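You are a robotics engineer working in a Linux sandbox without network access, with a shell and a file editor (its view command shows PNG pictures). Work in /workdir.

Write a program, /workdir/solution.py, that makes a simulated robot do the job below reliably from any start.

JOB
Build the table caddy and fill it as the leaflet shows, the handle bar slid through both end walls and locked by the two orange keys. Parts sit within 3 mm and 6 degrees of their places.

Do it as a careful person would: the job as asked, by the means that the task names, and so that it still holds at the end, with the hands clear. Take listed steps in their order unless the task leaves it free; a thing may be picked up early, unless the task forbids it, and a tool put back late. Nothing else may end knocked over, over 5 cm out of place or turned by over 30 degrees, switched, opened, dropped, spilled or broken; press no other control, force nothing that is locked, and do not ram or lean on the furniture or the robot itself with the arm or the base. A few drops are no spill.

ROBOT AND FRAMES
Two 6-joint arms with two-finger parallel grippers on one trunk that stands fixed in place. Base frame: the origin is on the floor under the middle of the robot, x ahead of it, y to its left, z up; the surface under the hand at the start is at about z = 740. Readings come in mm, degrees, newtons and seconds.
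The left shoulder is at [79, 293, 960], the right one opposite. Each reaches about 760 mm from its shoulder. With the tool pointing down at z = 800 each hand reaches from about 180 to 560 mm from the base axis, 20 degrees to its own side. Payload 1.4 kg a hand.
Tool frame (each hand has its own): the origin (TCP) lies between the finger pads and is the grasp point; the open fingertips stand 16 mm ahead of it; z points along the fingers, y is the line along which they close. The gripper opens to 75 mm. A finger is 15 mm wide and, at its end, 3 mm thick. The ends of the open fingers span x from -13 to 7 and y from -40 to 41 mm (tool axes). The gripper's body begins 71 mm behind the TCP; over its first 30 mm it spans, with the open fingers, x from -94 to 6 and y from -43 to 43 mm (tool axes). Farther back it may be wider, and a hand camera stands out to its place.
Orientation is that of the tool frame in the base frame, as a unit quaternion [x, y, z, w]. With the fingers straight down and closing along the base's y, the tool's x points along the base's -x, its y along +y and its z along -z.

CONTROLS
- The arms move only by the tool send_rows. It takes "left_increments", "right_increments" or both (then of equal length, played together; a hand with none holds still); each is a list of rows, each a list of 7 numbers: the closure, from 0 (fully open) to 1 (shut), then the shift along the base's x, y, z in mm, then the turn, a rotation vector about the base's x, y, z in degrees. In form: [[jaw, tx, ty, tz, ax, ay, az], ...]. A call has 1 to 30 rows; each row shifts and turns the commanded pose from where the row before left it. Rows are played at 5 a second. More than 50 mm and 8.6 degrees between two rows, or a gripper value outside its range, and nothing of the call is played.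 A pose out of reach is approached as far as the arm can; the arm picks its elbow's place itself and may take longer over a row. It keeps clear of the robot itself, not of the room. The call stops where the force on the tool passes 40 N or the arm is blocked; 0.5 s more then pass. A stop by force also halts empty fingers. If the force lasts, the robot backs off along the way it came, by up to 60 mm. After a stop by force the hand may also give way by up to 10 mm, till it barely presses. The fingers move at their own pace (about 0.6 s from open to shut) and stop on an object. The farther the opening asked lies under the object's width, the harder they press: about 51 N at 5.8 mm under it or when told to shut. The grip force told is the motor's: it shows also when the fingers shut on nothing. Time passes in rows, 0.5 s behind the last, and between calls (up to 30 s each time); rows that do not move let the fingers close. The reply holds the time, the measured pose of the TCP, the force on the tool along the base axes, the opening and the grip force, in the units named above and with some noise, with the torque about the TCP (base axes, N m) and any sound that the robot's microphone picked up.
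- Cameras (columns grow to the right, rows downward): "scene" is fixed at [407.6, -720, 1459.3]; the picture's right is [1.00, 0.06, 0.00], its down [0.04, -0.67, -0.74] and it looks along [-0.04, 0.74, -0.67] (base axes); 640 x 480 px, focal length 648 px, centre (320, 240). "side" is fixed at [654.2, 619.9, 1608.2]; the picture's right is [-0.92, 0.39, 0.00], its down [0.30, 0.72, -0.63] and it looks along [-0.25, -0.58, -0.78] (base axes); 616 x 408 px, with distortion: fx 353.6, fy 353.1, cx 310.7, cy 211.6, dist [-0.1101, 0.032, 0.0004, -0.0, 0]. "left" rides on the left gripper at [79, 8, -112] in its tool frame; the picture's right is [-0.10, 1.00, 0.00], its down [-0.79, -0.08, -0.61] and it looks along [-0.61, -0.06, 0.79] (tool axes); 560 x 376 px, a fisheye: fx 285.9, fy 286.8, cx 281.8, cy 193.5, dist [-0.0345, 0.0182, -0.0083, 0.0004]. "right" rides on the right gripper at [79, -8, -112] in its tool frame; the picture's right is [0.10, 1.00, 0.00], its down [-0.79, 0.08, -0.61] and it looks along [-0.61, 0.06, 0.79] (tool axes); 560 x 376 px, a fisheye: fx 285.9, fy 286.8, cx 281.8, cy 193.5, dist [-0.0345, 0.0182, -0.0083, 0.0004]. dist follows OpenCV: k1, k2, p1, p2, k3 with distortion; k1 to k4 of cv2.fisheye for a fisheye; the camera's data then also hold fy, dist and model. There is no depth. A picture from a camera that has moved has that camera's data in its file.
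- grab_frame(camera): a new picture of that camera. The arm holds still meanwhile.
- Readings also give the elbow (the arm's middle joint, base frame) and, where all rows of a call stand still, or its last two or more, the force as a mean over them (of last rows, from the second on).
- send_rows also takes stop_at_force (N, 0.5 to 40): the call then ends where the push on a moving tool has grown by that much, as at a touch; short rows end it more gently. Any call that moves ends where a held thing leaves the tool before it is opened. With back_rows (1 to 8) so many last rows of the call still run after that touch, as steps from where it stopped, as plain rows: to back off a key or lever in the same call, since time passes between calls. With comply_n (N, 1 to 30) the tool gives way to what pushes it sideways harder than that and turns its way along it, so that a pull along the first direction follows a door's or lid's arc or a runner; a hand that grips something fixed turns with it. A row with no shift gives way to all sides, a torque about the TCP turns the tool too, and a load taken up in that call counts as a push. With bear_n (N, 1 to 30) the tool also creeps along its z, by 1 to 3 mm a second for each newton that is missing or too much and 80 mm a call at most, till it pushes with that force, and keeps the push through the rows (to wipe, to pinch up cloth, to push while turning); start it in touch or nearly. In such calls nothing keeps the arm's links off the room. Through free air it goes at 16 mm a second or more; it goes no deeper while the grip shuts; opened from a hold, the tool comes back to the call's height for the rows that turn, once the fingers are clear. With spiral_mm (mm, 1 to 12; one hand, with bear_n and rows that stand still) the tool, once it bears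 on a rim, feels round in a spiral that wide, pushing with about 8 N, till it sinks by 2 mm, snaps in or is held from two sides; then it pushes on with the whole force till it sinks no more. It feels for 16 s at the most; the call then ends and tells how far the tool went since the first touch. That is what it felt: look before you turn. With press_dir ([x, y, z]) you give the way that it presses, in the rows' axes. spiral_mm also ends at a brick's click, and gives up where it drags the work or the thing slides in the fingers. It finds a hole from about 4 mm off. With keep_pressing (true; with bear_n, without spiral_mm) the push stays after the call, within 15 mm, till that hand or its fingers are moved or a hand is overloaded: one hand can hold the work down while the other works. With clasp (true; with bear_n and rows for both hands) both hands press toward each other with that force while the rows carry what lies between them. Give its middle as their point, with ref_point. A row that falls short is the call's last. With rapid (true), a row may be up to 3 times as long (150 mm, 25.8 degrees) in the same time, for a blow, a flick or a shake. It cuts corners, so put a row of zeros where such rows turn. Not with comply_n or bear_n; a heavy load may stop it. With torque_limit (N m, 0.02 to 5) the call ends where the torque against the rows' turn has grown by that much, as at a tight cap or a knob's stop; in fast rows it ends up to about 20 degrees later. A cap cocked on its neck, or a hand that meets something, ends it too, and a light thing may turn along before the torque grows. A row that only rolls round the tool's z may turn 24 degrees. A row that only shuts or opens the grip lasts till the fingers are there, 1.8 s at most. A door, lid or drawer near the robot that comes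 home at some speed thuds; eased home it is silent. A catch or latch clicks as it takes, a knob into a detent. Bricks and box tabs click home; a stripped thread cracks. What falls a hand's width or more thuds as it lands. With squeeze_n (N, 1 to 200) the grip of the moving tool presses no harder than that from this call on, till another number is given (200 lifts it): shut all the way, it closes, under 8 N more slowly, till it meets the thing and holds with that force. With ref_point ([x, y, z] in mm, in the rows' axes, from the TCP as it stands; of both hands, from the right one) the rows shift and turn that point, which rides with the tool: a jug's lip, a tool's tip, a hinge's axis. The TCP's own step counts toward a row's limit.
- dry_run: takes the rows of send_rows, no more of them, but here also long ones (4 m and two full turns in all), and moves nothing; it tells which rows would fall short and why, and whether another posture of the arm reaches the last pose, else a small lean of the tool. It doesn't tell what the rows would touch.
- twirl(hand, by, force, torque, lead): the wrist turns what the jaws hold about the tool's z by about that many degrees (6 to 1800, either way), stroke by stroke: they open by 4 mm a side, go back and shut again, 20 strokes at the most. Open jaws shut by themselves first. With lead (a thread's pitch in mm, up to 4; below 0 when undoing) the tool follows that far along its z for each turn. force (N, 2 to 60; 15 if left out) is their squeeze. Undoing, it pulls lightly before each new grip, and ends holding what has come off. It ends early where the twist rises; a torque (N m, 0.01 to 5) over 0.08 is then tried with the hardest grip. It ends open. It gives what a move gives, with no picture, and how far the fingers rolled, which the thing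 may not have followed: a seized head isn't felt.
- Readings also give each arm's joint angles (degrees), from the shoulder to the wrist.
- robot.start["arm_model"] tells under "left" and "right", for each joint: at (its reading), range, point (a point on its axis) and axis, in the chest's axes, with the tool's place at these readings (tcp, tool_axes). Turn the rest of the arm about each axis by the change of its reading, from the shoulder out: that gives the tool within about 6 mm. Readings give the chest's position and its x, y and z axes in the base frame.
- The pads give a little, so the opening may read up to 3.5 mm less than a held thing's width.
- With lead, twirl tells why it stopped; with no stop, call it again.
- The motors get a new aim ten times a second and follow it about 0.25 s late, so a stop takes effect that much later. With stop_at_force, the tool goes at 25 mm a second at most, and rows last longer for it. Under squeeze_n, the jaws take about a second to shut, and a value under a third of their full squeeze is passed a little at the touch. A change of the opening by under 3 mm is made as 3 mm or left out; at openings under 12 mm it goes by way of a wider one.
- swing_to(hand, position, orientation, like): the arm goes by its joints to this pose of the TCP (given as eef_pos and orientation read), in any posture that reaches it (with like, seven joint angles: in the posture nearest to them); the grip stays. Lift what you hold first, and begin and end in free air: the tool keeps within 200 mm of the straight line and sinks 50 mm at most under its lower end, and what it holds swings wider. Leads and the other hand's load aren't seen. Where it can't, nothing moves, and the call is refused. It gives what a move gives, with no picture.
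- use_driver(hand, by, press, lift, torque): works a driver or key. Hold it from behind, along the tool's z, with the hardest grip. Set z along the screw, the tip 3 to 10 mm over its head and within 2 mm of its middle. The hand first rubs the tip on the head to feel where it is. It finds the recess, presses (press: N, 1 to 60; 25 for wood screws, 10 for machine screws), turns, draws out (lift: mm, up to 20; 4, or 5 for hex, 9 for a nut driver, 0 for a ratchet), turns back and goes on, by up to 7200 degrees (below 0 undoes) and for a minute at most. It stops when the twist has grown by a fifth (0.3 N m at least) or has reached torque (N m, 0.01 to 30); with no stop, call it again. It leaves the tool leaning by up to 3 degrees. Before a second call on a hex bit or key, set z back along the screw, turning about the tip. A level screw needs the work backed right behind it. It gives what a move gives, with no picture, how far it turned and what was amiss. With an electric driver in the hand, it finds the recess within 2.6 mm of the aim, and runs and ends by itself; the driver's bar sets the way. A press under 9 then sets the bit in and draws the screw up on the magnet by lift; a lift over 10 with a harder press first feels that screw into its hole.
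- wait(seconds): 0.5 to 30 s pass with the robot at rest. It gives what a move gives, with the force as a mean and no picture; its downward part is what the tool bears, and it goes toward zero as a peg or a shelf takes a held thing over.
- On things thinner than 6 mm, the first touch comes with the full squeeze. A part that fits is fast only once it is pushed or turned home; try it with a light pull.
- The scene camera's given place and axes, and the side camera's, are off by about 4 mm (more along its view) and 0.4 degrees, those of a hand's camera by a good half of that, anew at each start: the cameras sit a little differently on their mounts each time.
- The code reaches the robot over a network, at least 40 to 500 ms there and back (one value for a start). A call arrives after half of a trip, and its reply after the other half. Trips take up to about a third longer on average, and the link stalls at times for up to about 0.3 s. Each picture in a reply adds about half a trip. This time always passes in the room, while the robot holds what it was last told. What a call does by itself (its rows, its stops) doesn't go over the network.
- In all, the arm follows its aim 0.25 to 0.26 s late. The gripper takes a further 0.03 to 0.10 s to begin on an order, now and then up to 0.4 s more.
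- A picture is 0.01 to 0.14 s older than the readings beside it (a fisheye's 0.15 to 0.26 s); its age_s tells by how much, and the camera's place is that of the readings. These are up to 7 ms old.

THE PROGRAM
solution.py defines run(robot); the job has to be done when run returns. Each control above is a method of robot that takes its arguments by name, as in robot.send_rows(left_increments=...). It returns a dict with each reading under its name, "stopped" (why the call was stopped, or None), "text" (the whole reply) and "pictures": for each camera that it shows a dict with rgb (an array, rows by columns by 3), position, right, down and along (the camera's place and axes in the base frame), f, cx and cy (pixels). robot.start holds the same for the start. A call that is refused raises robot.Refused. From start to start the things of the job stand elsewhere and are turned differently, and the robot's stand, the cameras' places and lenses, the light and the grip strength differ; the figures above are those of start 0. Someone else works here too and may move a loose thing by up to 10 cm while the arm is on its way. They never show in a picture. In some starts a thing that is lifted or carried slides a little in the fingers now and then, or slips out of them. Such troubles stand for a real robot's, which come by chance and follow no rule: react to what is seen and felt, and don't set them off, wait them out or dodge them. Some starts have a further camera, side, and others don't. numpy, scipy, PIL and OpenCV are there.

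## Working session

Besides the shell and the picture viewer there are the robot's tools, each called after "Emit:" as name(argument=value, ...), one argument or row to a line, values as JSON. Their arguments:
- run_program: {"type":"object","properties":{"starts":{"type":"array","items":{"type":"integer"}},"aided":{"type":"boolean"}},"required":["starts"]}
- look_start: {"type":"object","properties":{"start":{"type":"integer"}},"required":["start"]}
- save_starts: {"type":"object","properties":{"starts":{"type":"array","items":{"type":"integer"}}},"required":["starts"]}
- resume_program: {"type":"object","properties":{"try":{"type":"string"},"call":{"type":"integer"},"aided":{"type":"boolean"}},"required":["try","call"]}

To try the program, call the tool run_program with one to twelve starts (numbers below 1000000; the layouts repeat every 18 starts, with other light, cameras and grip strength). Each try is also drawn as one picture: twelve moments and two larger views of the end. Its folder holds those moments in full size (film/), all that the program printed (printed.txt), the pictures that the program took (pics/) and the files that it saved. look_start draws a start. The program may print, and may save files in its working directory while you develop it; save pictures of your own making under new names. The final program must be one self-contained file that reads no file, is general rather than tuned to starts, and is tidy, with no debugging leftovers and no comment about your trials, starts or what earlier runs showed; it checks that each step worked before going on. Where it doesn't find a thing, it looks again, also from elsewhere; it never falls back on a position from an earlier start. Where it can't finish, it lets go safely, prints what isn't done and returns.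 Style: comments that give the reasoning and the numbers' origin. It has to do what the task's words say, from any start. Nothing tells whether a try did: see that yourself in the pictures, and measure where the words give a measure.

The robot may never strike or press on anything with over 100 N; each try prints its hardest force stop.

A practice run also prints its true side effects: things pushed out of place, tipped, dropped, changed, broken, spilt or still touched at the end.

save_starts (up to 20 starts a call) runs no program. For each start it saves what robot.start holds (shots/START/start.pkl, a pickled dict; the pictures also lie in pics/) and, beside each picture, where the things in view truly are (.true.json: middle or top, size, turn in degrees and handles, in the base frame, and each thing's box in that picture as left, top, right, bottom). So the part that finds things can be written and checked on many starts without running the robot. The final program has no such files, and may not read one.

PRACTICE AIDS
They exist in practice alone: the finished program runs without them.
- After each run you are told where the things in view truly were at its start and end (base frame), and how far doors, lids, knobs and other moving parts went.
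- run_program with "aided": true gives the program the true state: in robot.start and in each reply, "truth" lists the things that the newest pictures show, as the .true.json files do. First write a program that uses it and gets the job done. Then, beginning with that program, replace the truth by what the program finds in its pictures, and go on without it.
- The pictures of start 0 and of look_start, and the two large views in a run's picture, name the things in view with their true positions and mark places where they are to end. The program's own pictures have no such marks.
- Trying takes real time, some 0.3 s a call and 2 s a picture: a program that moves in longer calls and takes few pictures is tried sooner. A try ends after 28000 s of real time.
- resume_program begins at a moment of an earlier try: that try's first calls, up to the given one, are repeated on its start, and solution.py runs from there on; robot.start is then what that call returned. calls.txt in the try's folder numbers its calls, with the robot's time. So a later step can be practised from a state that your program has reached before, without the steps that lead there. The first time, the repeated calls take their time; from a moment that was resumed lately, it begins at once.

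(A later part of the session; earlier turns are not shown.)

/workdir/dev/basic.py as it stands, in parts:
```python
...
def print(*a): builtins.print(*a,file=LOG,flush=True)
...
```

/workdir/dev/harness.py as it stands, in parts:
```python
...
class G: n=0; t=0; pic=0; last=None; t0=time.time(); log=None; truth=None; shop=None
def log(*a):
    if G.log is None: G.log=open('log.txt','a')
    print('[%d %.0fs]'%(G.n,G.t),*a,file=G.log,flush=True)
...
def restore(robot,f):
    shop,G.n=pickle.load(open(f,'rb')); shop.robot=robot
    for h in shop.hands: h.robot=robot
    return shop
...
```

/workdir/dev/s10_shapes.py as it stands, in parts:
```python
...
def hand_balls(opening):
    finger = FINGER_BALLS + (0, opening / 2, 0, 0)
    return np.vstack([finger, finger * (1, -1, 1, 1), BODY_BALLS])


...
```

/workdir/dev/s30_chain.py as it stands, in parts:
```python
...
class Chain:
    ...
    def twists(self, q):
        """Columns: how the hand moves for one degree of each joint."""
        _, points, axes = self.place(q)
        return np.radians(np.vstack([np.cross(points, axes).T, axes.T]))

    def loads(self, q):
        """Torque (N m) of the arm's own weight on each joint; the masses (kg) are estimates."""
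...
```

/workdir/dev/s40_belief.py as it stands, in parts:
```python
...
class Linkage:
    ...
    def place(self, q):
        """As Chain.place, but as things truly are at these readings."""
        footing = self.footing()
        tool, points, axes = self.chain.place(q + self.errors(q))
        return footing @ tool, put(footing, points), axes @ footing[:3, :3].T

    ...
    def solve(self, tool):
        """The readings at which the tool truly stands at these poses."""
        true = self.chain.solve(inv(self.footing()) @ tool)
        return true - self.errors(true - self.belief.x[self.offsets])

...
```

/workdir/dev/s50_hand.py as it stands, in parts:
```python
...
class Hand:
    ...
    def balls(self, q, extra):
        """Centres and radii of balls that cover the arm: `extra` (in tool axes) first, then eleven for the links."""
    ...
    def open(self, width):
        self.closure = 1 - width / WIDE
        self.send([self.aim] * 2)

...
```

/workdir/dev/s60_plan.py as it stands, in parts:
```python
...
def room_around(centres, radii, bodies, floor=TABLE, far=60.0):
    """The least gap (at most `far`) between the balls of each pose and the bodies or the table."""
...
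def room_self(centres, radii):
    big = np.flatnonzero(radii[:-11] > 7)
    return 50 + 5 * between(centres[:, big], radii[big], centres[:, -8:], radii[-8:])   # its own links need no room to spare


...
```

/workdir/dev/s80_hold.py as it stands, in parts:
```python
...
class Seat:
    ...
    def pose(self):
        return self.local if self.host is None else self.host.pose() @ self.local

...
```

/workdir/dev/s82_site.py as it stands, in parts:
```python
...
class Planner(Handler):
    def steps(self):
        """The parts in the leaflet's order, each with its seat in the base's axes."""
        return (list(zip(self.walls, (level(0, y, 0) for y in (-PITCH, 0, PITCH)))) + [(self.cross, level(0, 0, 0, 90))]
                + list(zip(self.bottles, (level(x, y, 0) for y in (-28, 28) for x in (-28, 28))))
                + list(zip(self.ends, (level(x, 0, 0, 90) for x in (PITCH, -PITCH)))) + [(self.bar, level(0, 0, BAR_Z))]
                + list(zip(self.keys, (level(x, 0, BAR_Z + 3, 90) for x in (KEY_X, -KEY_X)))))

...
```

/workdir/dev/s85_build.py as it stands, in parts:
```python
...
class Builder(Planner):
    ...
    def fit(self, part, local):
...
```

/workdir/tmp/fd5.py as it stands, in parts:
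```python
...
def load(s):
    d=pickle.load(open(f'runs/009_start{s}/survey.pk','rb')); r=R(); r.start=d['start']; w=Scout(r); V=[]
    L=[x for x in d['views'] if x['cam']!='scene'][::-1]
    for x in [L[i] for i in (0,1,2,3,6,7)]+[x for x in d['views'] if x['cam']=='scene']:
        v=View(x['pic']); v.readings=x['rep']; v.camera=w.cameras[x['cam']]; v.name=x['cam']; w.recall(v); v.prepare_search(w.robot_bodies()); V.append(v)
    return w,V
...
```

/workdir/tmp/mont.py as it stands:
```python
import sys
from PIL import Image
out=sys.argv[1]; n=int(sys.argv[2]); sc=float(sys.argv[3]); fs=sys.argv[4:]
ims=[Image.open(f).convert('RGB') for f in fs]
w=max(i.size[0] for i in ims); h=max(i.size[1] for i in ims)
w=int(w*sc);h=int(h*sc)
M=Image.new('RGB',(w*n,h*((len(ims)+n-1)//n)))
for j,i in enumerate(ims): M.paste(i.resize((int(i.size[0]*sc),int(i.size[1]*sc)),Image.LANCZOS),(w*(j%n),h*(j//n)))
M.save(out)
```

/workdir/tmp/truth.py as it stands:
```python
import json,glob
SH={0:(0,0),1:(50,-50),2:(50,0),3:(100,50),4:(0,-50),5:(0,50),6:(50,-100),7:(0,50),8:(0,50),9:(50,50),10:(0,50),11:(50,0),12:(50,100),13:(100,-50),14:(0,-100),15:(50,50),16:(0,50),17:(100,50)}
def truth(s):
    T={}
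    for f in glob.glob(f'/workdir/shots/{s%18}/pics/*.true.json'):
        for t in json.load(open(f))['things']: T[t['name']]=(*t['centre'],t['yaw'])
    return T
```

View /workdir/tmp/b.png

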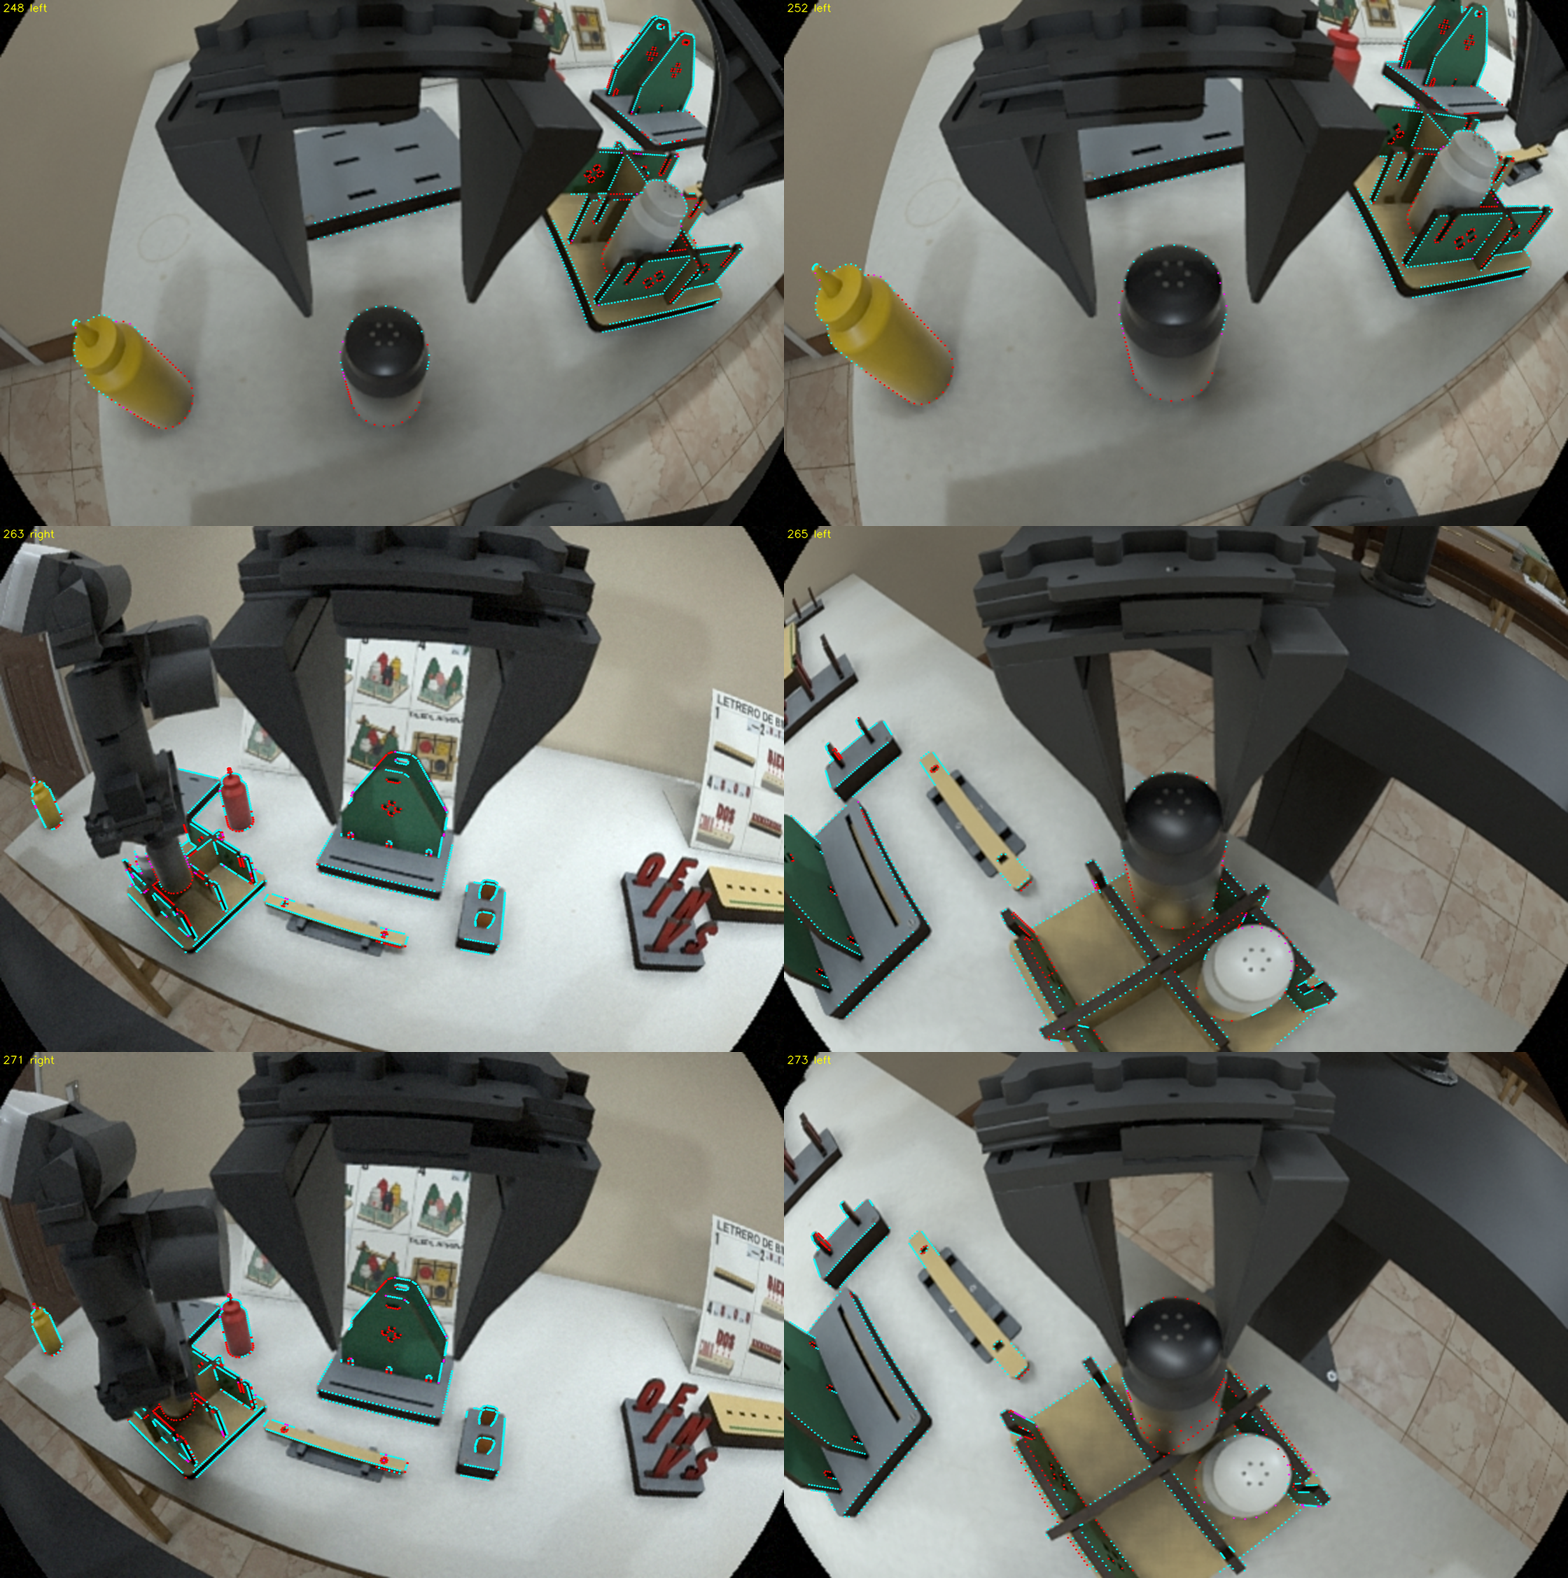

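```bash
cd /workdir && cat > tmp/mv.py <<'E'
import sys,numpy as np
np.set_printoptions(precision=2,suppress=True,linewidth=220,sign=' ',floatmode='fixed')
f,side,a,b=sys.argv[1],sys.argv[2],int(sys.argv[3]),int(sys.argv[4])
for l in open(f+'/moves.txt'):
    w=l.split()
    if w[1]==side and a<=int(w[0])<=b:
        v=np.array(w[5:],float).reshape(5,6)
        print(w[0],''.join(w[2:5]),'way',''.join('+' if x>.9 else '-' if x<-.9 else '.' for x in v[0]),'miss',v[1],'bias',v[2],'st',v[3],'q',np.int32(v[4]))
E
python tmp/mv.py runs/024_start1 r 495 600
```

```text
497 010 way -+-+-+ miss [-0.17 -1.54  3.75 -2.16 -0.62 -0.30] bias [ 0.33 -0.58  0.07  0.45  0.25  0.22] st [ 0.16  0.15  0.20  0.59  0.50  0.55] q [ -5  66  16 100 -32  83]
500 010 way --+--. miss [-0.14 -1.32  2.36 -1.23 -0.26 -0.01] bias [ 0.29 -0.70  0.20  0.33  0.13  0.16] st [ 0.18  0.11  0.16  0.55  0.54  0.53] q [ -5  66  17  99 -32  83]
501 010 way +-+--+ miss [-0.23 -0.75  1.56 -0.71 -0.15 -0.12] bias [ 0.27 -0.82  0.32  0.21  0.08  0.16] st [ 0.19  0.15  0.20  0.59  0.56  0.53] q [ -2  64  30  86 -33  87]
504 010 way --+--. miss [ 0.03 -0.44  1.13 -0.11  0.05 -0.04] bias [ 0.22 -0.94  0.43  0.09  0.05  0.13] st [ 0.17  0.19  0.24  0.63  0.57  0.52] q [ -2  64  31  85 -33  86]
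505 010 way .-+-.- miss [-0.01 -0.35  1.17 -0.03  0.05 -0.01] bias [ 0.23 -1.03  0.56  0.06  0.06  0.12] st [ 0.17  0.22  0.28  0.64  0.57  0.52] q [ -2  64  31  85 -33  86]
508 110 way -.-+.- miss [ 0.05 -0.50  2.07 -1.19  0.01  0.24] bias [ 0.22 -1.10  0.68  0.06  0.07  0.12] st [ 0.17  0.25  0.32  0.64  0.56  0.52] q [ -3  64  23  92 -33  84]
510 010 way -+-+.- miss [-0.04 -1.13  3.10 -1.65 -0.01  0.28] bias [ 0.22 -1.10  0.68  0.06  0.07  0.12] st [ 0.17  0.25  0.32  0.64  0.56  0.52] q [ -5  66  16  99 -33  83]
513 010 way --+-++ miss [ 0.02 -0.71  1.51 -0.63 -0.04 -0.03] bias [ 0.22 -1.20  0.80 -0.06  0.07  0.18] st [ 0.17  0.21  0.28  0.60  0.56  0.50] q [ -5  66  18  98 -32  83]
514 010 way +-+--+ miss [-0.29 -0.37  1.20 -0.59 -0.15 -0.21] bias [ 0.22 -1.20  0.92 -0.18  0.06  0.17] st [ 0.17  0.25  0.32  0.64  0.56  0.50] q [ -2  64  31  85 -33  87]
517 010 way .-+--. miss [ 0.06 -0.52  1.29 -0.63 -0.12 -0.03] bias [ 0.16 -1.20  1.03 -0.30  0.03  0.13] st [ 0.15  0.28  0.36  0.68  0.57  0.48] q [ -2  64  31  85 -33  86]
518 010 way .-+--- miss [-0.09 -0.45  1.14 -0.41 -0.13  0.01] bias [ 0.17 -1.20  1.16 -0.42  0.01  0.12] st [ 0.14  0.32  0.40  0.72  0.58  0.48] q [ -2  64  31  85 -33  86]
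519 010 way --+--- miss [-0.01 -0.40  1.08 -0.35 -0.14  0.09] bias [ 0.16 -1.20  1.20 -0.50 -0.02  0.12] st [ 0.14  0.35  0.44  0.76  0.59  0.48] q [ -2  64  31  85 -33  86]
521 111 way .--+-. miss [ 0.05 -0.20  0.79 -0.20  0.07 -0.09] bias [ 0.16 -1.20  1.20 -0.57 -0.05  0.14] st [ 0.14  0.39  0.44  0.79  0.60  0.47] q [ -2  63  25  91 -33  86]
524 011 way +++++- miss [ 0.11  0.69 -1.78  0.43  0.45  0.10] bias [ 0.16 -1.20  1.20 -0.57 -0.05  0.14] st [ 0.14  0.39  0.44  0.79  0.60  0.47] q [  60   55   24   90   28 -107]
530 011 way ..+-++ miss [ 0.08  1.24 -2.54  1.99  0.16  0.17] bias [ 0.18 -1.08  1.08 -0.48  0.04  0.17] st [ 0.15  0.43  0.40  0.82  0.64  0.46] q [  60   54   36   79   28 -107]
531 011 way ++-+++ miss [-0.03  0.76 -1.64  1.07  0.07  0.10] bias [ 0.19 -0.96  0.96 -0.36  0.07  0.20] st [ 0.16  0.41  0.36  0.78  0.65  0.48] q [  60   54   35   80   28 -107]
532 011 way .+-+++ miss [ 0.04  0.77 -1.66  1.06  0.06  0.12] bias [ 0.19 -0.84  0.84 -0.24  0.09  0.22] st [ 0.16  0.46  0.40  0.82  0.66  0.49] q [  60   54   35   80   28 -107]
537 011 way .+-+++ miss [ 0.05  0.89 -2.30  1.12  0.03  0.17] bias [ 0.20 -0.72  0.72 -0.12  0.10  0.24] st [ 0.16  0.49  0.44  0.86  0.66  0.49] q [  60   54   36   80   28 -107]
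538 011 way ++-+++ miss [-0.02  0.70 -1.91  0.97  0.03  0.15] bias [ 0.21 -0.60  0.60 -0.00  0.11  0.28] st [ 0.16  0.54  0.44  0.90  0.66  0.51] q [  60   54   35   80   28 -107]
539 011 way .+-+++ miss [ 0.01  0.56 -1.83  0.94  0.03  0.12] bias [ 0.20 -0.48  0.48  0.12  0.11  0.31] st [ 0.16  0.57  0.44  0.94  0.67  0.52] q [  60   54   35   80   28 -107]
540 111 way +++-++ miss [ 0.04  0.06 -1.98  1.68 -0.07  0.07] bias [ 0.20 -0.37  0.36  0.24  0.12  0.33] st [ 0.16  0.61  0.44  0.98  0.67  0.53] q [  60   55   37   77   29 -107]
541 011 way +++-.+ miss [ 0.11  0.10 -1.72  1.17 -0.12 -0.01] bias [ 0.20 -0.37  0.36  0.24  0.12  0.33] st [ 0.16  0.61  0.44  0.98  0.67  0.53] q [  60   55   40   75   29 -107]
542 011 way ++-+.+ miss [-0.04  0.08 -1.52  0.93 -0.08  0.02] bias [ 0.23 -0.35  0.24  0.36  0.09  0.33] st [ 0.17  0.62  0.40  0.94  0.67  0.53] q [  60   55   39   75   29 -107]
544 111 way .+-+-. miss [ 0.16  0.39 -1.67  0.61  0.52  0.07] bias [ 0.22 -0.33  0.12  0.48  0.08  0.33] st [ 0.16  0.63  0.44  0.98  0.67  0.53] q [  59   55   28   88   28 -107]
545 011 way ++-++. miss [ 0.02  0.36 -1.68  0.48  0.17 -0.01] bias [ 0.22 -0.33  0.12  0.48  0.08  0.33] st [ 0.16  0.63  0.44  0.98  0.67  0.53] q [  60   56   23   91   28 -107]
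550 011 way +-+-+. miss [-0.06  0.26 -0.78  0.65 -0.07 -0.13] bias [ 0.22 -0.26  0.00  0.57  0.11  0.33] st [ 0.17  0.66  0.44  1.02  0.68  0.53] q [  60   55   34   80   29 -107]
551 011 way .+-+.- miss [ 0.12 -0.47  0.02 -0.36  0.02  0.32] bias [ 0.21 -0.21 -0.12  0.69  0.10  0.30] st [ 0.16  0.64  0.40  0.98  0.68  0.53] q [  59   55   34   81   28 -108]
553 111 way .+-+.- miss [ 0.04  0.17 -0.72  0.03 -0.05  0.35] bias [ 0.24 -0.30 -0.12  0.62  0.10  0.37] st [ 0.16  0.60  0.40  0.95  0.68  0.51] q [  59   56   25   89   28 -108]
554 011 way ++-+.+ miss [ 0.12  0.20 -1.15  0.46  0.10  0.34] bias [ 0.24 -0.30 -0.12  0.62  0.10  0.37] st [ 0.16  0.60  0.40  0.95  0.68  0.51] q [  59   56   22   91   28 -108]
559 011 way +-+-++ miss [-0.10  0.35 -0.90  0.70 -0.00 -0.17] bias [ 0.26 -0.26 -0.24  0.71  0.12  0.44] st [ 0.17  0.61  0.44  0.99  0.68  0.53] q [  60   54   35   80   28 -107]
560 011 way .+-++. miss [ 0.05 -0.77  0.83 -0.81 -0.11 -0.07] bias [ 0.24 -0.19 -0.36  0.83  0.12  0.40] st [ 0.17  0.59  0.40  0.95  0.68  0.52] q [  60   55   33   82   29 -107]
561 011 way .-+-.- miss [ 0.00  0.39 -0.71  0.43 -0.12  0.10] bias [ 0.25 -0.31 -0.24  0.71  0.10  0.39] st [ 0.17  0.55  0.36  0.91  0.67  0.52] q [  60   54   35   80   29 -107]
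566 011 way ++-+-. miss [ 0.01  0.12 -0.44  0.05  0.39  0.14] bias [ 0.25 -0.23 -0.36  0.80  0.08  0.41] st [ 0.17  0.52  0.32  0.87  0.67  0.52] q [  60   54   34   81   28 -107]
567 011 way ++-.++ miss [-0.00  0.05 -0.74 -0.14  0.20  0.07] bias [ 0.25 -0.21 -0.45  0.81  0.15  0.44] st [ 0.17  0.53  0.35  0.88  0.64  0.52] q [  60   54   35   81   28 -107]
569 111 way .+-++. miss [ 0.07 -0.35  0.60 -0.75 -0.10 -0.12] bias [ 0.25 -0.20 -0.56  0.78  0.20  0.45] st [ 0.17  0.53  0.39  0.87  0.65  0.52] q [  60   56   25   89   28 -107]
570 011 way ++-++. miss [-0.07  0.26 -1.07  0.37 -0.05 -0.02] bias [ 0.25 -0.20 -0.56  0.78  0.20  0.45] st [ 0.17  0.53  0.39  0.87  0.65  0.52] q [  60   56   23   91   29 -107]
575 011 way .-+-.. miss [-0.01  0.13 -0.36  0.56 -0.06 -0.07] bias [ 0.24 -0.15 -0.69  0.85  0.18  0.45] st [ 0.16  0.55  0.43  0.90  0.65  0.52] q [  60   54   34   80   29 -107]
580 011 way ..-+-. miss [ 0.08  0.01  0.44 -0.57  0.30 -0.07] bias [ 0.23 -0.12 -0.76  0.96  0.17  0.43] st [ 0.16  0.54  0.41  0.86  0.65  0.52] q [  60   54   34   81   28 -107]
581 011 way +.+-+- miss [ 0.04  0.08 -0.80  0.65  0.15  0.25] bias [ 0.25 -0.12 -0.67  0.85  0.23  0.42] st [ 0.16  0.54  0.37  0.82  0.62  0.53] q [  60   54   35   80   28 -108]
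582 011 way +.-+++ miss [-0.02 -0.04  0.22 -0.46 -0.09 -0.23] bias [ 0.26 -0.10 -0.79  0.97  0.26  0.47] st [ 0.16  0.54  0.33  0.78  0.64  0.51] q [  60   54   34   81   29 -107]
583 111 way .++-.. miss [-0.07 -0.21 -0.54  0.42 -0.06  0.07] bias [ 0.26 -0.11 -0.75  0.88  0.24  0.42] st [ 0.16  0.54  0.31  0.74  0.63  0.49] q [  60   55   37   78   29 -107]
584 011 way .++-.. miss [ 0.16 -0.19 -0.37  0.47  0.02  0.13] bias [ 0.26 -0.11 -0.75  0.88  0.24  0.42] st [ 0.16  0.54  0.31  0.74  0.63  0.49] q [  60   55   39   75   29 -107]
585 011 way +.-+.+ miss [-0.09  0.05  0.61 -0.56  0.03 -0.19] bias [ 0.29 -0.15 -0.82  0.97  0.25  0.45] st [ 0.16  0.52  0.28  0.70  0.63  0.49] q [  60   55   38   76   29 -107]
586 011 way ..+-.. miss [ 0.17  0.15 -0.69  0.64  0.02  0.16] bias [ 0.27 -0.14 -0.70  0.86  0.25  0.41] st [ 0.15  0.52  0.24  0.66  0.63  0.47] q [  60   55   39   75   29 -107]
591 011 way ..-+.+ miss [ 0.00  0.00 -0.04  0.21  0.08  0.11] bias [ 0.30 -0.11 -0.82  0.98  0.26  0.45] st [ 0.15  0.51  0.20  0.62  0.63  0.46] q [  60   55   39   76   28 -107]
592 111 way +++-++ miss [-0.12 -0.29  0.19 -0.10 -0.09  0.04] bias [ 0.30 -0.11 -0.83  1.02  0.27  0.47] st [ 0.15  0.51  0.21  0.64  0.63  0.47] q [  60   55   40   74   29 -107]
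593 111 way .++-.+ miss [-0.19 -0.11 -0.01  0.15 -1.40  0.03] bias [ 0.30 -0.11 -0.83  1.02  0.27  0.47] st [ 0.15  0.51  0.21  0.64  0.63  0.47] q [  60   56   43   69   30 -107]
600 010 way +--+++ miss [ 0.04  0.54 -0.24  0.25 -0.18  0.22] bias [ 0.30 -0.11 -0.83  1.02  0.27  0.47] st [ 0.15  0.51  0.21  0.64  0.63  0.47] q [  63   53   40   77   31 -104]
```

```bash
cd /workdir && cat > tmp/mv2.py <<'E'
import sys,pickle,glob; sys.path.insert(0,'dev')
from harness import *
for run in sys.argv[1:]:
  w,_=pickle.load(open(sorted(glob.glob(run+'/ck/*.pk'))[0],'rb'))
  for hand in w.hands:
    R=[l.split() for l in open(run+'/moves.txt')]; R=[r for r in R if r[1]==hand.side[0] and r[2]=='0' and r[3]=='1']
    n=np.array([int(r[0]) for r in R]); ld=np.array([int(r[4]) for r in R]); V=np.array([r[5:] for r in R],float).reshape(-1,5,6)
    way,miss,bias,st,q=V.transpose(1,0,2); e=miss+bias+st*way
    Js=[];Os=[]
    for qq in q:
        T=hand.chain.place(qq)[0]; J=np.linalg.solve(twists(pose(T[:3,3])),hand.chain.twists(qq)); Js.append(J)
        B=np.eye(6); B[3:,3:]=T[:3,:3]; Os.append(np.linalg.solve(J,B))
    Js=np.array(Js);Os=np.array(Os); L=hand.chain.loads(q)
    D=lambda a: a[:,:,None]*np.eye(6)
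    print(run,hand.side,len(n),'as run: rms mm',np.sqrt(np.mean(np.einsum('nij,nj->ni',Js,miss)**2,0)),'median',np.median(np.linalg.norm(np.einsum('nij,nj->ni',Js,miss)[:,:3],axis=1)))
    for name,parts in (('way+const',[D(way),D(1+0*way)]),('way+off',[D(way),Os]),('way+off+const',[D(way),Os,D(1+0*way)]),('way+off+sag',[D(way),Os,D(L)]),('way+off+sag+load',[D(way),Os,D(L),D(ld[:,None]+0*way)]),('way*(1+|L|)+off+sag',[D(way),Os,D(L),D(way*np.abs(L))])):
        A=np.concatenate(parts,2); wt=np.ones(len(n))
        for it in range(5):
            M=(A*wt[:,None,None]).reshape(-1,A.shape[2]); x=np.linalg.solve(M.T@M+1e-3*np.eye(M.shape[1]),M.T@(e*wt[:,None]).ravel())
            r=e-A@x; wt=1/np.sqrt(1+(np.linalg.norm(r,axis=1)/1.0)**2)
        c=np.einsum('nij,nj->ni',Js,r)
        print('  ',name,'joint rms',r.std(0),'cart',np.sqrt(np.mean(c**2,0)),'median %.2f'%np.median(np.linalg.norm(c[:,:3],axis=1)))
        if name in('way+off','way+off+sag','way*(1+|L|)+off+sag'): print('       ',x.reshape(-1,6).round(2).tolist())
E
OMP_NUM_THREADS=1 python tmp/mv2.py runs/024_start0 runs/024_start1; grep -c "reach" runs/024_start*/log.txt
```

```text
runs/024_start0 left 123 as run: rms mm [0.97 0.82 1.07 0.15 0.17 0.13] median 1.2160100528612157
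   way+const joint rms [0.11 0.19 0.36 0.28 0.13 0.14] cart [0.88 0.85 0.97 0.15 0.16 0.12] median 1.23
   way+off joint rms [0.11 0.19 0.36 0.27 0.13 0.14] cart [0.88 0.85 1.06 0.15 0.19 0.13] median 1.25
        [[0.06, 0.3, 0.14, 0.43, 0.48, 0.58], [0.37, -0.07, 0.34, 0.01, -0.12, -0.11]]
   way+off+const joint rms [0.12 0.19 0.35 0.26 0.13 0.15] cart [0.87 0.87 0.96 0.15 0.16 0.13] median 1.21
   way+off+sag joint rms [0.12 0.19 0.35 0.25 0.11 0.14] cart [0.91 0.84 0.98 0.14 0.16 0.13] median 1.23
        [[0.06, 0.31, 0.13, 0.43, 0.46, 0.58], [0.63, -0.18, -0.04, 0.01, -0.07, -0.11], [0.0, -0.02, 0.03, -0.28, -1.44, -0.06]]
   way+off+sag+load joint rms [0.12 0.19 0.34 0.26 0.11 0.15] cart [0.9  0.82 0.94 0.14 0.16 0.13] median 1.18
   way*(1+|L|)+off+sag joint rms [0.12 0.19 0.35 0.25 0.11 0.14] cart [0.9  0.84 0.97 0.14 0.15 0.13] median 1.22
        [[0.06, 0.16, 0.35, 0.34, 0.45, 0.58], [0.63, -0.19, -0.13, 0.01, -0.07, -0.11], [0.0, -0.02, 0.02, -0.12, 0.01, -0.05], [0.0, 0.02, -0.05, 0.49, 1.8, -0.18]]
runs/024_start0 right 100 as run: rms mm [0.96 0.94 1.02 0.21 0.22 0.14] median 1.4514748484397721
   way+const joint rms [0.14 0.19 0.34 0.35 0.15 0.18] cart [1.01 0.89 1.04 0.19 0.22 0.13] median 1.33
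   way+off joint rms [0.12 0.19 0.31 0.31 0.14 0.17] cart [0.97 0.92 1.15 0.2  0.22 0.13] median 1.51
        [[0.06, 0.28, 0.17, 0.51, 0.48, 0.53], [0.06, 0.15, -0.05, -0.09, -0.11, -0.06]]
   way+off+const joint rms [0.12 0.19 0.31 0.31 0.14 0.17] cart [1.   0.88 1.   0.19 0.22 0.13] median 1.33
   way+off+sag joint rms [0.12 0.18 0.31 0.31 0.14 0.17] cart [0.96 0.89 1.   0.19 0.21 0.13] median 1.34
        [[0.07, 0.28, 0.17, 0.5, 0.49, 0.53], [0.18, 0.17, -0.25, -0.08, -0.09, -0.05], [0.0, -0.01, -0.0, -0.05, -0.12, -0.03]]
   way+off+sag+load joint rms [0.12 0.18 0.31 0.3  0.14 0.17] cart [1.   0.89 1.   0.2  0.21 0.13] median 1.42
   way*(1+|L|)+off+sag joint rms [0.12 0.18 0.31 0.3  0.14 0.17] cart [0.93 0.86 1.01 0.18 0.2  0.13] median 1.28
        [[0.07, 0.2, -0.01, 0.38, 0.41, 0.53], [0.15, 0.17, -0.28, -0.08, -0.1, -0.06], [0.0, -0.01, -0.01, 0.13, -0.13, -0.01], [0.0, 0.01, 0.04, 0.52, 0.77, -0.09]]
runs/024_start1 left 131 as run: rms mm [1.55 1.08 2.31 0.45 0.61 0.13] median 1.3100255016343452
   way+const joint rms [0.11 0.2  0.32 0.37 0.74 0.18] cart [1.52 1.26 2.36 0.49 0.62 0.14] median 1.40
   way+off joint rms [0.1  0.19 0.31 0.36 0.74 0.18] cart [1.56 1.21 2.37 0.48 0.62 0.14] median 1.53
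        [[0.05, 0.25, 0.11, 0.47, 0.45, 0.48], [0.22, 0.13, 0.15, 0.03, -0.02, 0.1]]
   way+off+const joint rms [0.1  0.19 0.3  0.36 0.74 0.17] cart [1.55 1.21 2.38 0.48 0.62 0.14] median 1.36
   way+off+sag joint rms [0.1  0.19 0.31 0.36 0.76 0.17] cart [1.57 1.19 2.42 0.48 0.64 0.14] median 1.40
        [[0.05, 0.26, 0.11, 0.47, 0.44, 0.48], [0.35, 0.0, 0.05, 0.03, -0.03, 0.09], [0.0, -0.01, 0.01, -0.19, -2.23, 0.01]]
   way+off+sag+load joint rms [0.1  0.19 0.3  0.36 0.75 0.17] cart [1.57 1.18 2.44 0.48 0.64 0.14] median 1.29
   way*(1+|L|)+off+sag joint rms [0.1  0.19 0.3  0.36 0.74 0.17] cart [1.54 1.19 2.39 0.48 0.62 0.14] median 1.34
        [[0.05, 0.06, 0.22, 0.41, 0.34, 0.48], [0.37, -0.0, -0.02, 0.04, -0.02, 0.1], [0.0, -0.01, 0.01, -0.11, -1.81, 0.01], [0.0, 0.02, -0.03, 0.4, 2.08, -0.04]]
runs/024_start1 right 167 as run: rms mm [1.43 1.22 1.75 0.24 0.25 0.14] median 1.8264293605172237
   way+const joint rms [0.17 0.52 0.95 0.62 0.18 0.22] cart [1.62 1.15 1.66 0.24 0.23 0.14] median 2.12
   way+off joint rms [0.17 0.3  0.39 0.35 0.17 0.2 ] cart [1.5  0.85 1.79 0.2  0.25 0.13] median 1.76
        [[0.09, 0.3, 0.13, 0.48, 0.53, 0.44], [-2.44, 0.81, 2.94, -0.12, -0.07, 0.04]]
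   way+off+const joint rms [0.17 0.3  0.38 0.34 0.17 0.2 ] cart [1.43 0.83 1.51 0.2  0.2  0.13] median 1.52
   way+off+sag joint rms [0.17 0.3  0.39 0.34 0.15 0.2 ] cart [1.44 0.86 1.52 0.19 0.2  0.13] median 1.53
        [[0.1, 0.31, 0.13, 0.49, 0.48, 0.44], [-2.16, 1.06, 2.69, -0.12, -0.04, 0.03], [0.0, -0.02, 0.02, -0.35, -0.76, -0.0]]
   way+off+sag+load joint rms [0.16 0.29 0.39 0.33 0.15 0.2 ] cart [1.47 0.8  1.42 0.18 0.18 0.13] median 1.45
   way*(1+|L|)+off+sag joint rms [0.17 0.3  0.39 0.33 0.14 0.2 ] cart [1.38 0.86 1.55 0.18 0.19 0.13] median 1.58
        [[0.1, 0.22, 0.32, 0.39, 0.35, 0.44], [-2.15, 1.06, 2.64, -0.12, -0.05, 0.03], [0.0, -0.02, 0.02, -0.31, -0.6, 0.0], [0.0, 0.01, -0.04, 0.54, 1.19, 0.15]]
runs/024_start0/log.txt:0
runs/024_start1/log.txt:0
```

```bash
cd /workdir && cat > tmp/mv3.py <<'E'
import sys,pickle,glob; sys.path.insert(0,'dev')
from harness import *
run,side=sys.argv[1:3]
w,_=pickle.load(open(sorted(glob.glob(run+'/ck/*.pk'))[0],'rb')); hand=w.hands[side=='r']
R=[l.split() for l in open(run+'/moves.txt')]; R=[r for r in R if r[1]==side]
out=[]
for r in R:
    way,miss,bias,st,q=np.array(r[5:],float).reshape(5,6); e=miss+bias+st*way-way*[0.06,0.29,0.14,0.46,0.48,0.52]
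    T=hand.chain.place(q)[0]; J=np.linalg.solve(twists(pose(T[:3,3])),hand.chain.twists(q))
    out.append('%s%s:%s'%(r[0],'p' if r[2]=='1' else '',','.join('%.0f'%v for v in (J@e)[:3])))
print(' '.join(out))
E
OMP_NUM_THREADS=1 python tmp/mv3.py runs/024_start1 r; sed -n '445,460p;493,500p' runs/024_start1/calls.txt | cut -c1-260
```

```text
10:-1,-1,-2 13:1,0,-1 16:0,-1,-0 22:2,0,1 25:-0,-0,0 28:0,1,1 29:0,1,0 30:1,0,0 31p:1,-0,0 33p:2,0,0 36:-0,0,0 53:0,-0,0 56:-0,0,-0 96:0,1,-0 99:1,1,1 158:1,-0,1 161:0,-0,1 164:1,-0,1 165:2,0,2 166:0,1,0 168p:0,0,1 171:2,-0,1 173:1,0,1 174:0,-1,1 175:2,2,1 180:-0,-2,-0 181:0,1,1 182p:1,-0,1 183:1,-0,0 184:1,1,2 189p:1,1,0 190p:0,2,-2 197:-4,0,3 203:-3,1,4 206:-2,-0,3 207:-3,0,3 208:-2,0,3 209:-3,1,4 212:-2,1,5 213:-2,1,5 214:-2,1,6 216p:-2,1,3 217:-3,4,3 218:-3,4,4 219:-4,2,3 220:-3,2,4 225:-2,3,6 226:-2,2,5 227:-3,2,4 228p:-2,3,6 229:-1,2,6 230:-1,3,6 231:-1,1,5 236:-2,1,5 237p:-1,1,4 240:-3,1,4 257:-2,0,3 314:-3,2,3 362:-3,1,3 448:-5,-0,4 451:-3,-0,4 452:-3,0,3 455:-3,1,2 456:-3,0,2 457:-4,1,1 459p:-2,1,5 461:-2,2,4 467:-2,1,5 468:-4,1,4 469:-3,1,5 474:-3,1,4 475:-3,1,4 476:-3,0,3 477p:-3,1,5 478:-2,1,5 483p:-2,1,5 484p:-2,2,1 491:-3,1,4 497:-3,1,4 500:-2,1,5 501:-3,2,4 504:-4,1,4 505:-4,1,3 508p:-3,2,3 510:-3,1,4 513:-3,1,5 514:-3,1,3 517:-3,2,4 518:-3,1,4 519:-3,1,3 521p:-2,2,6 524:-2,1,6 530:-2,2,5 531:-2,1,5 532:-2,1,4 537:-1,2,6 538:-1,2,5 539:-1,1,5 540p:-2,2,6 541:-2,3,4 542:-2,2,6 544p:-2,1,6 545:-2,1,6 550:-2,1,6 551:-3,0,5 553p:-3,1,3 554:-4,1,5 559:-1,1,6 560:-3,-0,5 561:-2,2,5 566:-3,1,4 567:-1,3,7 569p:-3,1,4 570:-2,1,6 575:-2,1,6 580:-2,1,5 581:-2,2,8 582:-2,1,4 583p:-1,2,6 584:-3,2,5 585:-2,1,4 586:-2,2,7 591:-3,0,4 592p:-2,1,5 593p:-3,2,1 600:-3,1,3 606:-2,2,3 609:-5,1,3 610:-3,2,3 611:-3,1,3 612:-3,0,4 615:-3,1,4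 616:-4,1,4 617:-4,0,4 619p:-3,0,3 620:-2,2,4 627:-2,2,4 628:-1,0,3 629:-2,1,4 634p:-3,1,4 639p:-2,1,4 644p:-3,1,4 649p:-1,2,4 654p:-2,2,4 663:-3,1,4 664:-1,1,4 665:-1,2,4 670p:-2,2,4 675:-3,2,4 676:-3,1,4 681p:-2,2,4 686:-4,1,4 687:-3,1,4 692p:-2,2,4 697:-4,2,4 698:-3,1,4 699:-3,2,4 704p:-3,1,4 709p:-2,1,3 714p:-3,2,4 721:-3,1,4 727:-2,1,4 730:-1,1,5 731:-3,0,5 732:-2,1,4 733:-2,0,5 736:-2,0,4 737:-1,0,4 738:-3,0,3 740p:-3,1,3 741:-1,-0,4 743:-2,1,4 749:-3,1,4 750:-4,0,4 751:-4,-1,4 752:-3,2,3 753:-4,0,4 754:-3,1,5 755:-4,0,4 756:-3,1,5 757:-4,1,3 762:-3,1,4 763p:-3,1,4 764p:-2,1,2 769p:-3,3,4 774p:-4,1,4 781:-3,1,4 787:-3,1,4 790:-2,1,5 791:-3,1,4 794:-3,2,4 795:-2,2,4 797p:-3,1,4 799:-1,2,6 807:-2,1,3 808:-3,1,4 809:-3,0,3 810:-3,1,3 811:-3,2,6 812:-2,1,4 813:-3,2,4 814:-2,1,4 815:-3,1,4 820:-2,1,5 821:-3,0,4 822p:-3,2,4 823p:-4,1,-0 830:-3,0,6 836:-2,0,4
445 746.0 s wait
446 746.3 s grab_frame
447 750.1 s send_rows
448 754.0 s send_rows
449 755.3 s wait
450 755.5 s grab_frame
451 757.3 s send_rows
452 759.9 s send_rows
453 761.1 s wait
454 761.4 s grab_frame
455 763.1 s send_rows
456 764.3 s send_rows
457 765.4 s send_rows
458 767.2 s send_rows
459 769.7 s send_rows
460 774.2 s send_rows
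493 853.4 s grab_frame
494 855.3 s wait
495 855.6 s grab_frame
496 858.2 s send_rows
497 864.2 s send_rows
498 865.4 s wait
499 865.6 s grab_frame
500 867.2 s send_rows
```

```bash
cd /workdir && sed -n '186,200p' runs/024_start1/calls.txt | cut -c1-200; ls runs/024_start1/ck; cat > solution.py <<'E'
import sys; sys.path.insert(0,'/workdir/dev')
from harness import *
@main
def run(robot):
    f=robot.r.send_rows
    class R:
        start=robot.start; Refused=robot.Refused
        def __getattr__(s,k):
            def g(**kw):
                rep=getattr(robot,k)(**kw)
                if k=='send_rows' and G.n>186: log(kw, '\n', rep['text'][:1500])
                return rep
            return g
    w=restore(R(),'/workdir/runs/024_start1/ck/156.pk')
    w.fit(*w.steps()[3])
E
```

```text
186 338.7 s grab_frame
187 341.0 s wait
188 341.2 s grab_frame
189 343.9 s send_rows
190 346.7 s send_rows
191 347.9 s wait
192 348.2 s grab_frame
193 350.5 s wait
194 350.7 s grab_frame
195 352.5 s send_rows
196 354.7 s send_rows
197 357.1 s send_rows
198 358.3 s wait
199 358.6 s grab_frame
200 360.6 s wait
124.pk
156.pk
20.pk
201.pk
244.pk
360.pk
38.pk
409.pk
446.pk
495.pk
604.pk
725.pk
785.pk
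79.pk
834.pk
```

Emit:
resume_program(
  try="024_start1",
  call=156,
  aided=true,
)

```text
start 1: the program ran to its end; ended at 354 s after 40 calls; force stops 0; side effects: none; picture: runs/025_start1/film.png
truly, at the start (base frame, mm): caddy base middle [362.0, -34.0, 746.0], turned -75.0 degrees; side wall middle [475.0, 200.0, 778.0], turned -90.0 degrees; side wall middle [565.0, 200.0, 778.0], turned -90.0 degrees; tabbed divider middle [520.0, 200.0, 778.0], turned -90.0 degrees; cross divider middle [475.0, -205.0, 770.0], turned -90.0 degrees; end wall middle [520.0, -205.0, 815.0], turned -90.0 degrees; end wall middle [565.0, -205.0, 815.0], turned -90.0 degrees; handle bar middle [376.0, -175.0, 758.0], turned -92.0 degrees; orange key middle [413.0, -345.0, 770.0], turned -90.0 degrees; orange key middle [457.0, -345.0, 770.0], turned -90.0 degrees; salt shaker middle [587.0, -56.0, 780.0], turned -56.0 degrees; pepper shaker middle [324.0, 263.0, 780.0], turned -170.0 degrees; sauce bottle middle [509.0, 34.0, 791.0], turned -64.0 degrees; mustard bottle middle [360.0, 403.0, 791.0], turned 55.0 degrees; red letter v middle [415.0, -590.0, 783.0], turned -90.0 degrees; red letter i middle [475.0, -590.0, 783.0], turned -90.0 degrees
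truly, at the end (base frame, mm): caddy base middle [361.0, 24.0, 746.0], turned -104.0 degrees; side wall middle [415.0, 10.0, 772.0], turned -104.0 degrees; side wall middle [307.0, 38.0, 772.0], turned 76.0 degrees; tabbed divider middle [361.0, 24.0, 772.0], turned 76.0 degrees; cross divider middle [361.0, 24.0, 776.0], turned 166.0 degrees; end wall middle [520.0, -205.0, 815.0], turned -90.0 degrees; end wall middle [565.0, -205.0, 815.0], turned -90.0 degrees; handle bar middle [376.0, -175.0, 758.0], turned -92.0 degrees; orange key middle [413.0, -345.0, 770.0], turned -90.0 degrees; orange key middle [457.0, -345.0, 770.0], turned -90.0 degrees; salt shaker middle [587.0, -56.0, 780.0], turned -56.0 degrees; pepper shaker middle [324.0, 263.0, 780.0], turned -170.0 degrees; sauce bottle middle [509.0, 34.0, 791.0], turned -64.0 degrees; mustard bottle middle [360.0, 403.0, 791.0], turned 55.0 degrees; leaflet middle [761.0, -73.0, 873.0], turned -85.0 degrees
```

```bash
cd /workdir && grep -v "look " runs/025_start1/log.txt | cut -c1-700 | tail -90; OMP_NUM_THREADS=1 python tmp/mv3.py runs/025_start1 r
```

```text
[156 0s] cross divider right [28.43 -0.   41.66] [-0.64  0.   -0.77]
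[166 298s]    shut 5.0
[178 329s] gate 48 [-0.08 -0.55 51.37 -0.04 -0.31 -0.05] [-0.42  0.5  41.88  0.13  0.17 -0.  ] F [0.2, 0.5, 1.3]
[184 337s] gate 26 [ 0.26  0.36 29.16  0.42 -0.1   0.  ] [ 0.17  0.23 20.67  0.02 -0.01 -0.02] F [-0.3, -0.6, 1.0]
[189 344s] home [-0.14 -0.24  0.01  0.05  0.14 -0.01]
[190 346s] {'right_increments': [[1.0, 1.2, -2.4, 5.5, -0.6, -0.5, -0.1], [1.0, -0.0, -0.0, 0.0, -0.0, -0.0, -0.0]]} 
 t: 346.0
left_eef_pos: [330.8, 160.3, 816.7]
left_orientation: [-0.128, 0.959, -0.251, -0.025]
left_contact_force: [-0.5, 0.8, 0.1]
left_moment: [0.0, -0.01, -0.04]
left_gripper_width: 14.4
left_finger_force: 0.2
left_joint angles: [8.8, 22.9, 0.0, 124.0, 27.1, 61.4, 25.7]
left_elbow: [181.1, 281.1, 1202.9]
right_eef_pos: [333.7, 30.2, 793.6]
right_orientation: [0.115, 0.936, -0.037, 0.331]
right_contact_force: [-0.7, -0.6, 4.9]
right_moment: [0.06, 0.15, -0.03]
right_gripper_width: 5.0
right_finger_force: 52.8
right_joint angles: [59.3, 37.4, 0.0, 102.0, 27.1, 126.9, 68.9]
right_elbow: [151.9, -145.0, 1170.0]
right joints allow a turn about the tool's z of: [40.0, -80.0]
chest position: [-0.3, -0.1, 960.0]
chest axes: [[1.0, 0.0, 0.0001], [0.0, 1.0, 0.0], [-0.0001, 0.0, 1.0]]
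[191 348s] {'right_increments': [[0.81, 0.0, 0.0, 0.0, 0.0, 0.0, 0.0], [0.81, 0.0, 0.0, 0.0, 0.0, 0.0, 0.0]]} 
 t: 348.2
left_eef_pos: [330.8, 160.3, 816.7]
left_orientation: [-0.128, 0.959, -0.251, -0.025]
left_contact_force: [-1.1, 0.9, 0.9]
left_mean force: [-0.41, 0.15, 0.56]
left_moment: [-0.01, 0.0, -0.02]
left_gripper_width: 14.4
left_finger_force: 0.0
left_joint angles: [8.8, 22.9, 0.0, 124.0, 27.1, 61.4, 25.7]
left_elbow: [181.1, 281.1, 1202.9]
right_eef_pos: [333.8, 30.4, 794.0]
right_orientation: [0.116, 0.936, -0.037, 0.331]
right_contact_force: [0.2, 0.0, 0.0]
right_mean force: [-0.49, -0.39, 0.23]
right_moment: [0.02, 0.02, -0.02]
right_gripper_width: 14.1
right_finger_force: 0.0
right_joint angles: [59.3, 37.4, 0.0, 102.0, 27.2, 126.9, 68.9]
right_elbow: [151.9, -145.0, 1170.0]
right joints allow a turn about the tool's z of: [40.0, -80.0]
chest position: [-0.2, -0.1, 960.0]
chest axes: [[1.0, 0.0, 0.0], [0.0, 1.0, 0.0], [0.0, 0.0, 1.0]]
[192 350s] right hand out of reach, approached as far as the arm can row 5 (row 5: the arm would meet the robot's body; short by 4.0 mm and 0.0 degrees)
[192 350s] {'right_increments': [[0.81, -3.4, 0.9, 9.3, 0.0, -0.6, -0.5], [0.81, -3.7, 0.9, 5.6, -0.0, -0.2, -0.0], [0.81, -3.8, 0.9, 4.7, -0.0, 0.1, -0.0], [0.81, -3.2, 0.7, 3.9, -0.0, -0.0, -0.0], [0.81, -2.4, 0.6, 2.9, -0.0, -0.0, -0.0], [0.81, -1.5, 0.3, 1.8, -0.0, -0.0, -0.0], [0.81, -0.5, 0.1, 0.6, -0.0, -0.0, -0.0], [0.81, -0.0, 0.0, 0.0, -0.0, -0.0, -0.0]]} 
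 t: 349.9
left_eef_pos: [330.8, 160.3, 816.7]
left_orientation: [-0.129, 0.959, -0.251, -0.026]
left_contact_force: [-0.1, 0.3, 0.1]
left_moment: [0.03, 0.06, -0.05]
left_gripper_width: 14.4
left_finger_force: 0.1
left_joint angles: [8.8, 22.9, 0.0, 124.0, 27.1, 61.4, 25.7]
left_elbow: [181.1, 281.1, 1202.9]
right_eef_pos: [318.5, 33.3, 813.5]
right_orientation: [0.116, 0.936, -0.04, 0.33]
right_contact_force: [0.7, -1.0, -1.0]
right_moment: [0.03, 0.02, 0.03]
right_gripper_width: 14.1
right_finger_force: 0.0
right_joint angles: [61.4, 34.6, 0.0, 101.2, 32.6, 127.3, 71.5]
right_elbow: [140.8, -151.1, 1176.9]
right hand out of reach, approached as far as the arm can: row 5 (row 5: the arm would meet the robot's body; short by 4.0 mm and 0.0 degrees)
right joints allow a turn about the tool's z of: [40.0, 0.0]
chest position: [-0.2, -0.1, 960.0]
chest axes: [[1.0, 0.0, 0.0], [0.0, 1.0, 0.0], [0.0, 0.0, 1.0]]
[196 353s] checked cross divider [ 0.06 -0.09 -0.06  0.16  0.   -0.01]
[196 353s] real 311 sTraceback (most recent call last):
  File "/workdir/tmp/mv3.py", line 4, in <module>
    w,_=pickle.load(open(sorted(glob.glob(run+'/ck/*.pk'))[0],'rb')); hand=w.hands[side=='r']
                         ~~~~~~~~~~~~~~~~~~~~~~~~~~~~~~~~~^^^
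IndexError: list index out of range
```

```bash
cd /workdir && cat > tmp/t2.py <<'E'
import sys,pickle,glob; sys.path.insert(0,'dev')
from harness import *
w,_=pickle.load(open('runs/024_start1/ck/156.pk','rb'))
L,R=w.hands
def q(h,a): return h.chain.zero+h.chain.signs*np.array(a)[JOINTS]
ql=q(L,[8.8,22.9,0,124,27.1,61.4,25.7])
for a in ([59.3,37.4,0,102,27.2,126.9,68.9],[61.4,34.6,0,101.2,32.6,127.3,71.5]):
    qr=q(R,a); print(ql,qr)
    for mode in ('true','read'):
        if mode=='read':
            x=w.belief.x.copy(); w.belief.x=w.belief.x*0
        cl,rl=L.balls(ql,hand_balls(14)); cr,rr=R.balls(qr,hand_balls(14))
        D=np.linalg.norm(cl[0][:,None]-cr[0],axis=2)-rl[:,None]-rr
        i,j=np.unravel_index(D.argmin(),D.shape)
        print(mode,'between',D.min(),i-len(rl),j-len(rr),cl[0][i],cr[0][j],'self',room_self(cr,rr),'stand',room_around(cr[:,:-1],rr[:-1],STAND,0))
        if mode=='read': w.belief.x=x
E
OMP_NUM_THREADS=1 python tmp/t2.py; grep -h "out of reach" runs/*/log.txt | cut -c1-220 | sort | uniq | head -30; python tmp/mont.py tmp/a.png 2 0.7 runs/025_start1/ov/194.png runs/025_start1/ov/196.png
```

```text
[ -8.8   22.89 110.26  40.85  28.6  -25.7 ] [59.3  37.38 88.26 40.96 36.9  68.9 ]
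true between 47.46118587432302 -18 -10 [346.22 170.47 908.6 ] [295.16  88.34 959.87] self [514.08] stand [29.9]
read between 54.59433752946755 -18 -10 [343.66 175.79 904.71] [291.15  89.46 962.86] self [515.76] stand [22.09]
[ -8.8   22.89 110.26  40.85  28.6  -25.7 ] [61.4  34.58 87.46 46.36 37.3  71.5 ]
true between 48.13458786727301 -14 -10 [244.84 191.26 929.74] [278.95  93.77 978.32] self [503.01] stand [14.89]
read between 53.06713243211625 -14 -10 [243.96 198.08 931.51] [275.03  94.58 981.51] self [504.49] stand [7.07]
[192 350s] right hand out of reach, approached as far as the arm can row 5 (row 5: the arm would meet the robot's body; short by 4.0 mm and 0.0 degrees)
[51 60s] right hand out of reach, approached as far as the arm can row 10 (row 10: joint 4 at its end (1 is at the shoulder); short by 11.0 mm and 1.0 degrees)
[51 70s] right hand out of reach, approached as far as the arm can row 10 (row 10: joint 4 at its end (1 is at the shoulder); short by 12.0 mm and 1.0 degrees)
left [241.1  58.9 968. ] err [-4.2  1.5 -0.1] [ 7.1  6.3 -0.3] F [0.3, 0.6, 0.8] w 34.1 None 200.2 dq [  0.1 -18.8   0.2  36.4  -0.3   2.5] ['left hand out of reach, approached as far as the arm canrow 2 (row 2: joint 3 
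right hand out of reach, approached as far as the arm can: row 5 (row 5: the arm would meet the robot's body; short by 4.0 mm and 0.0 degrees)
```

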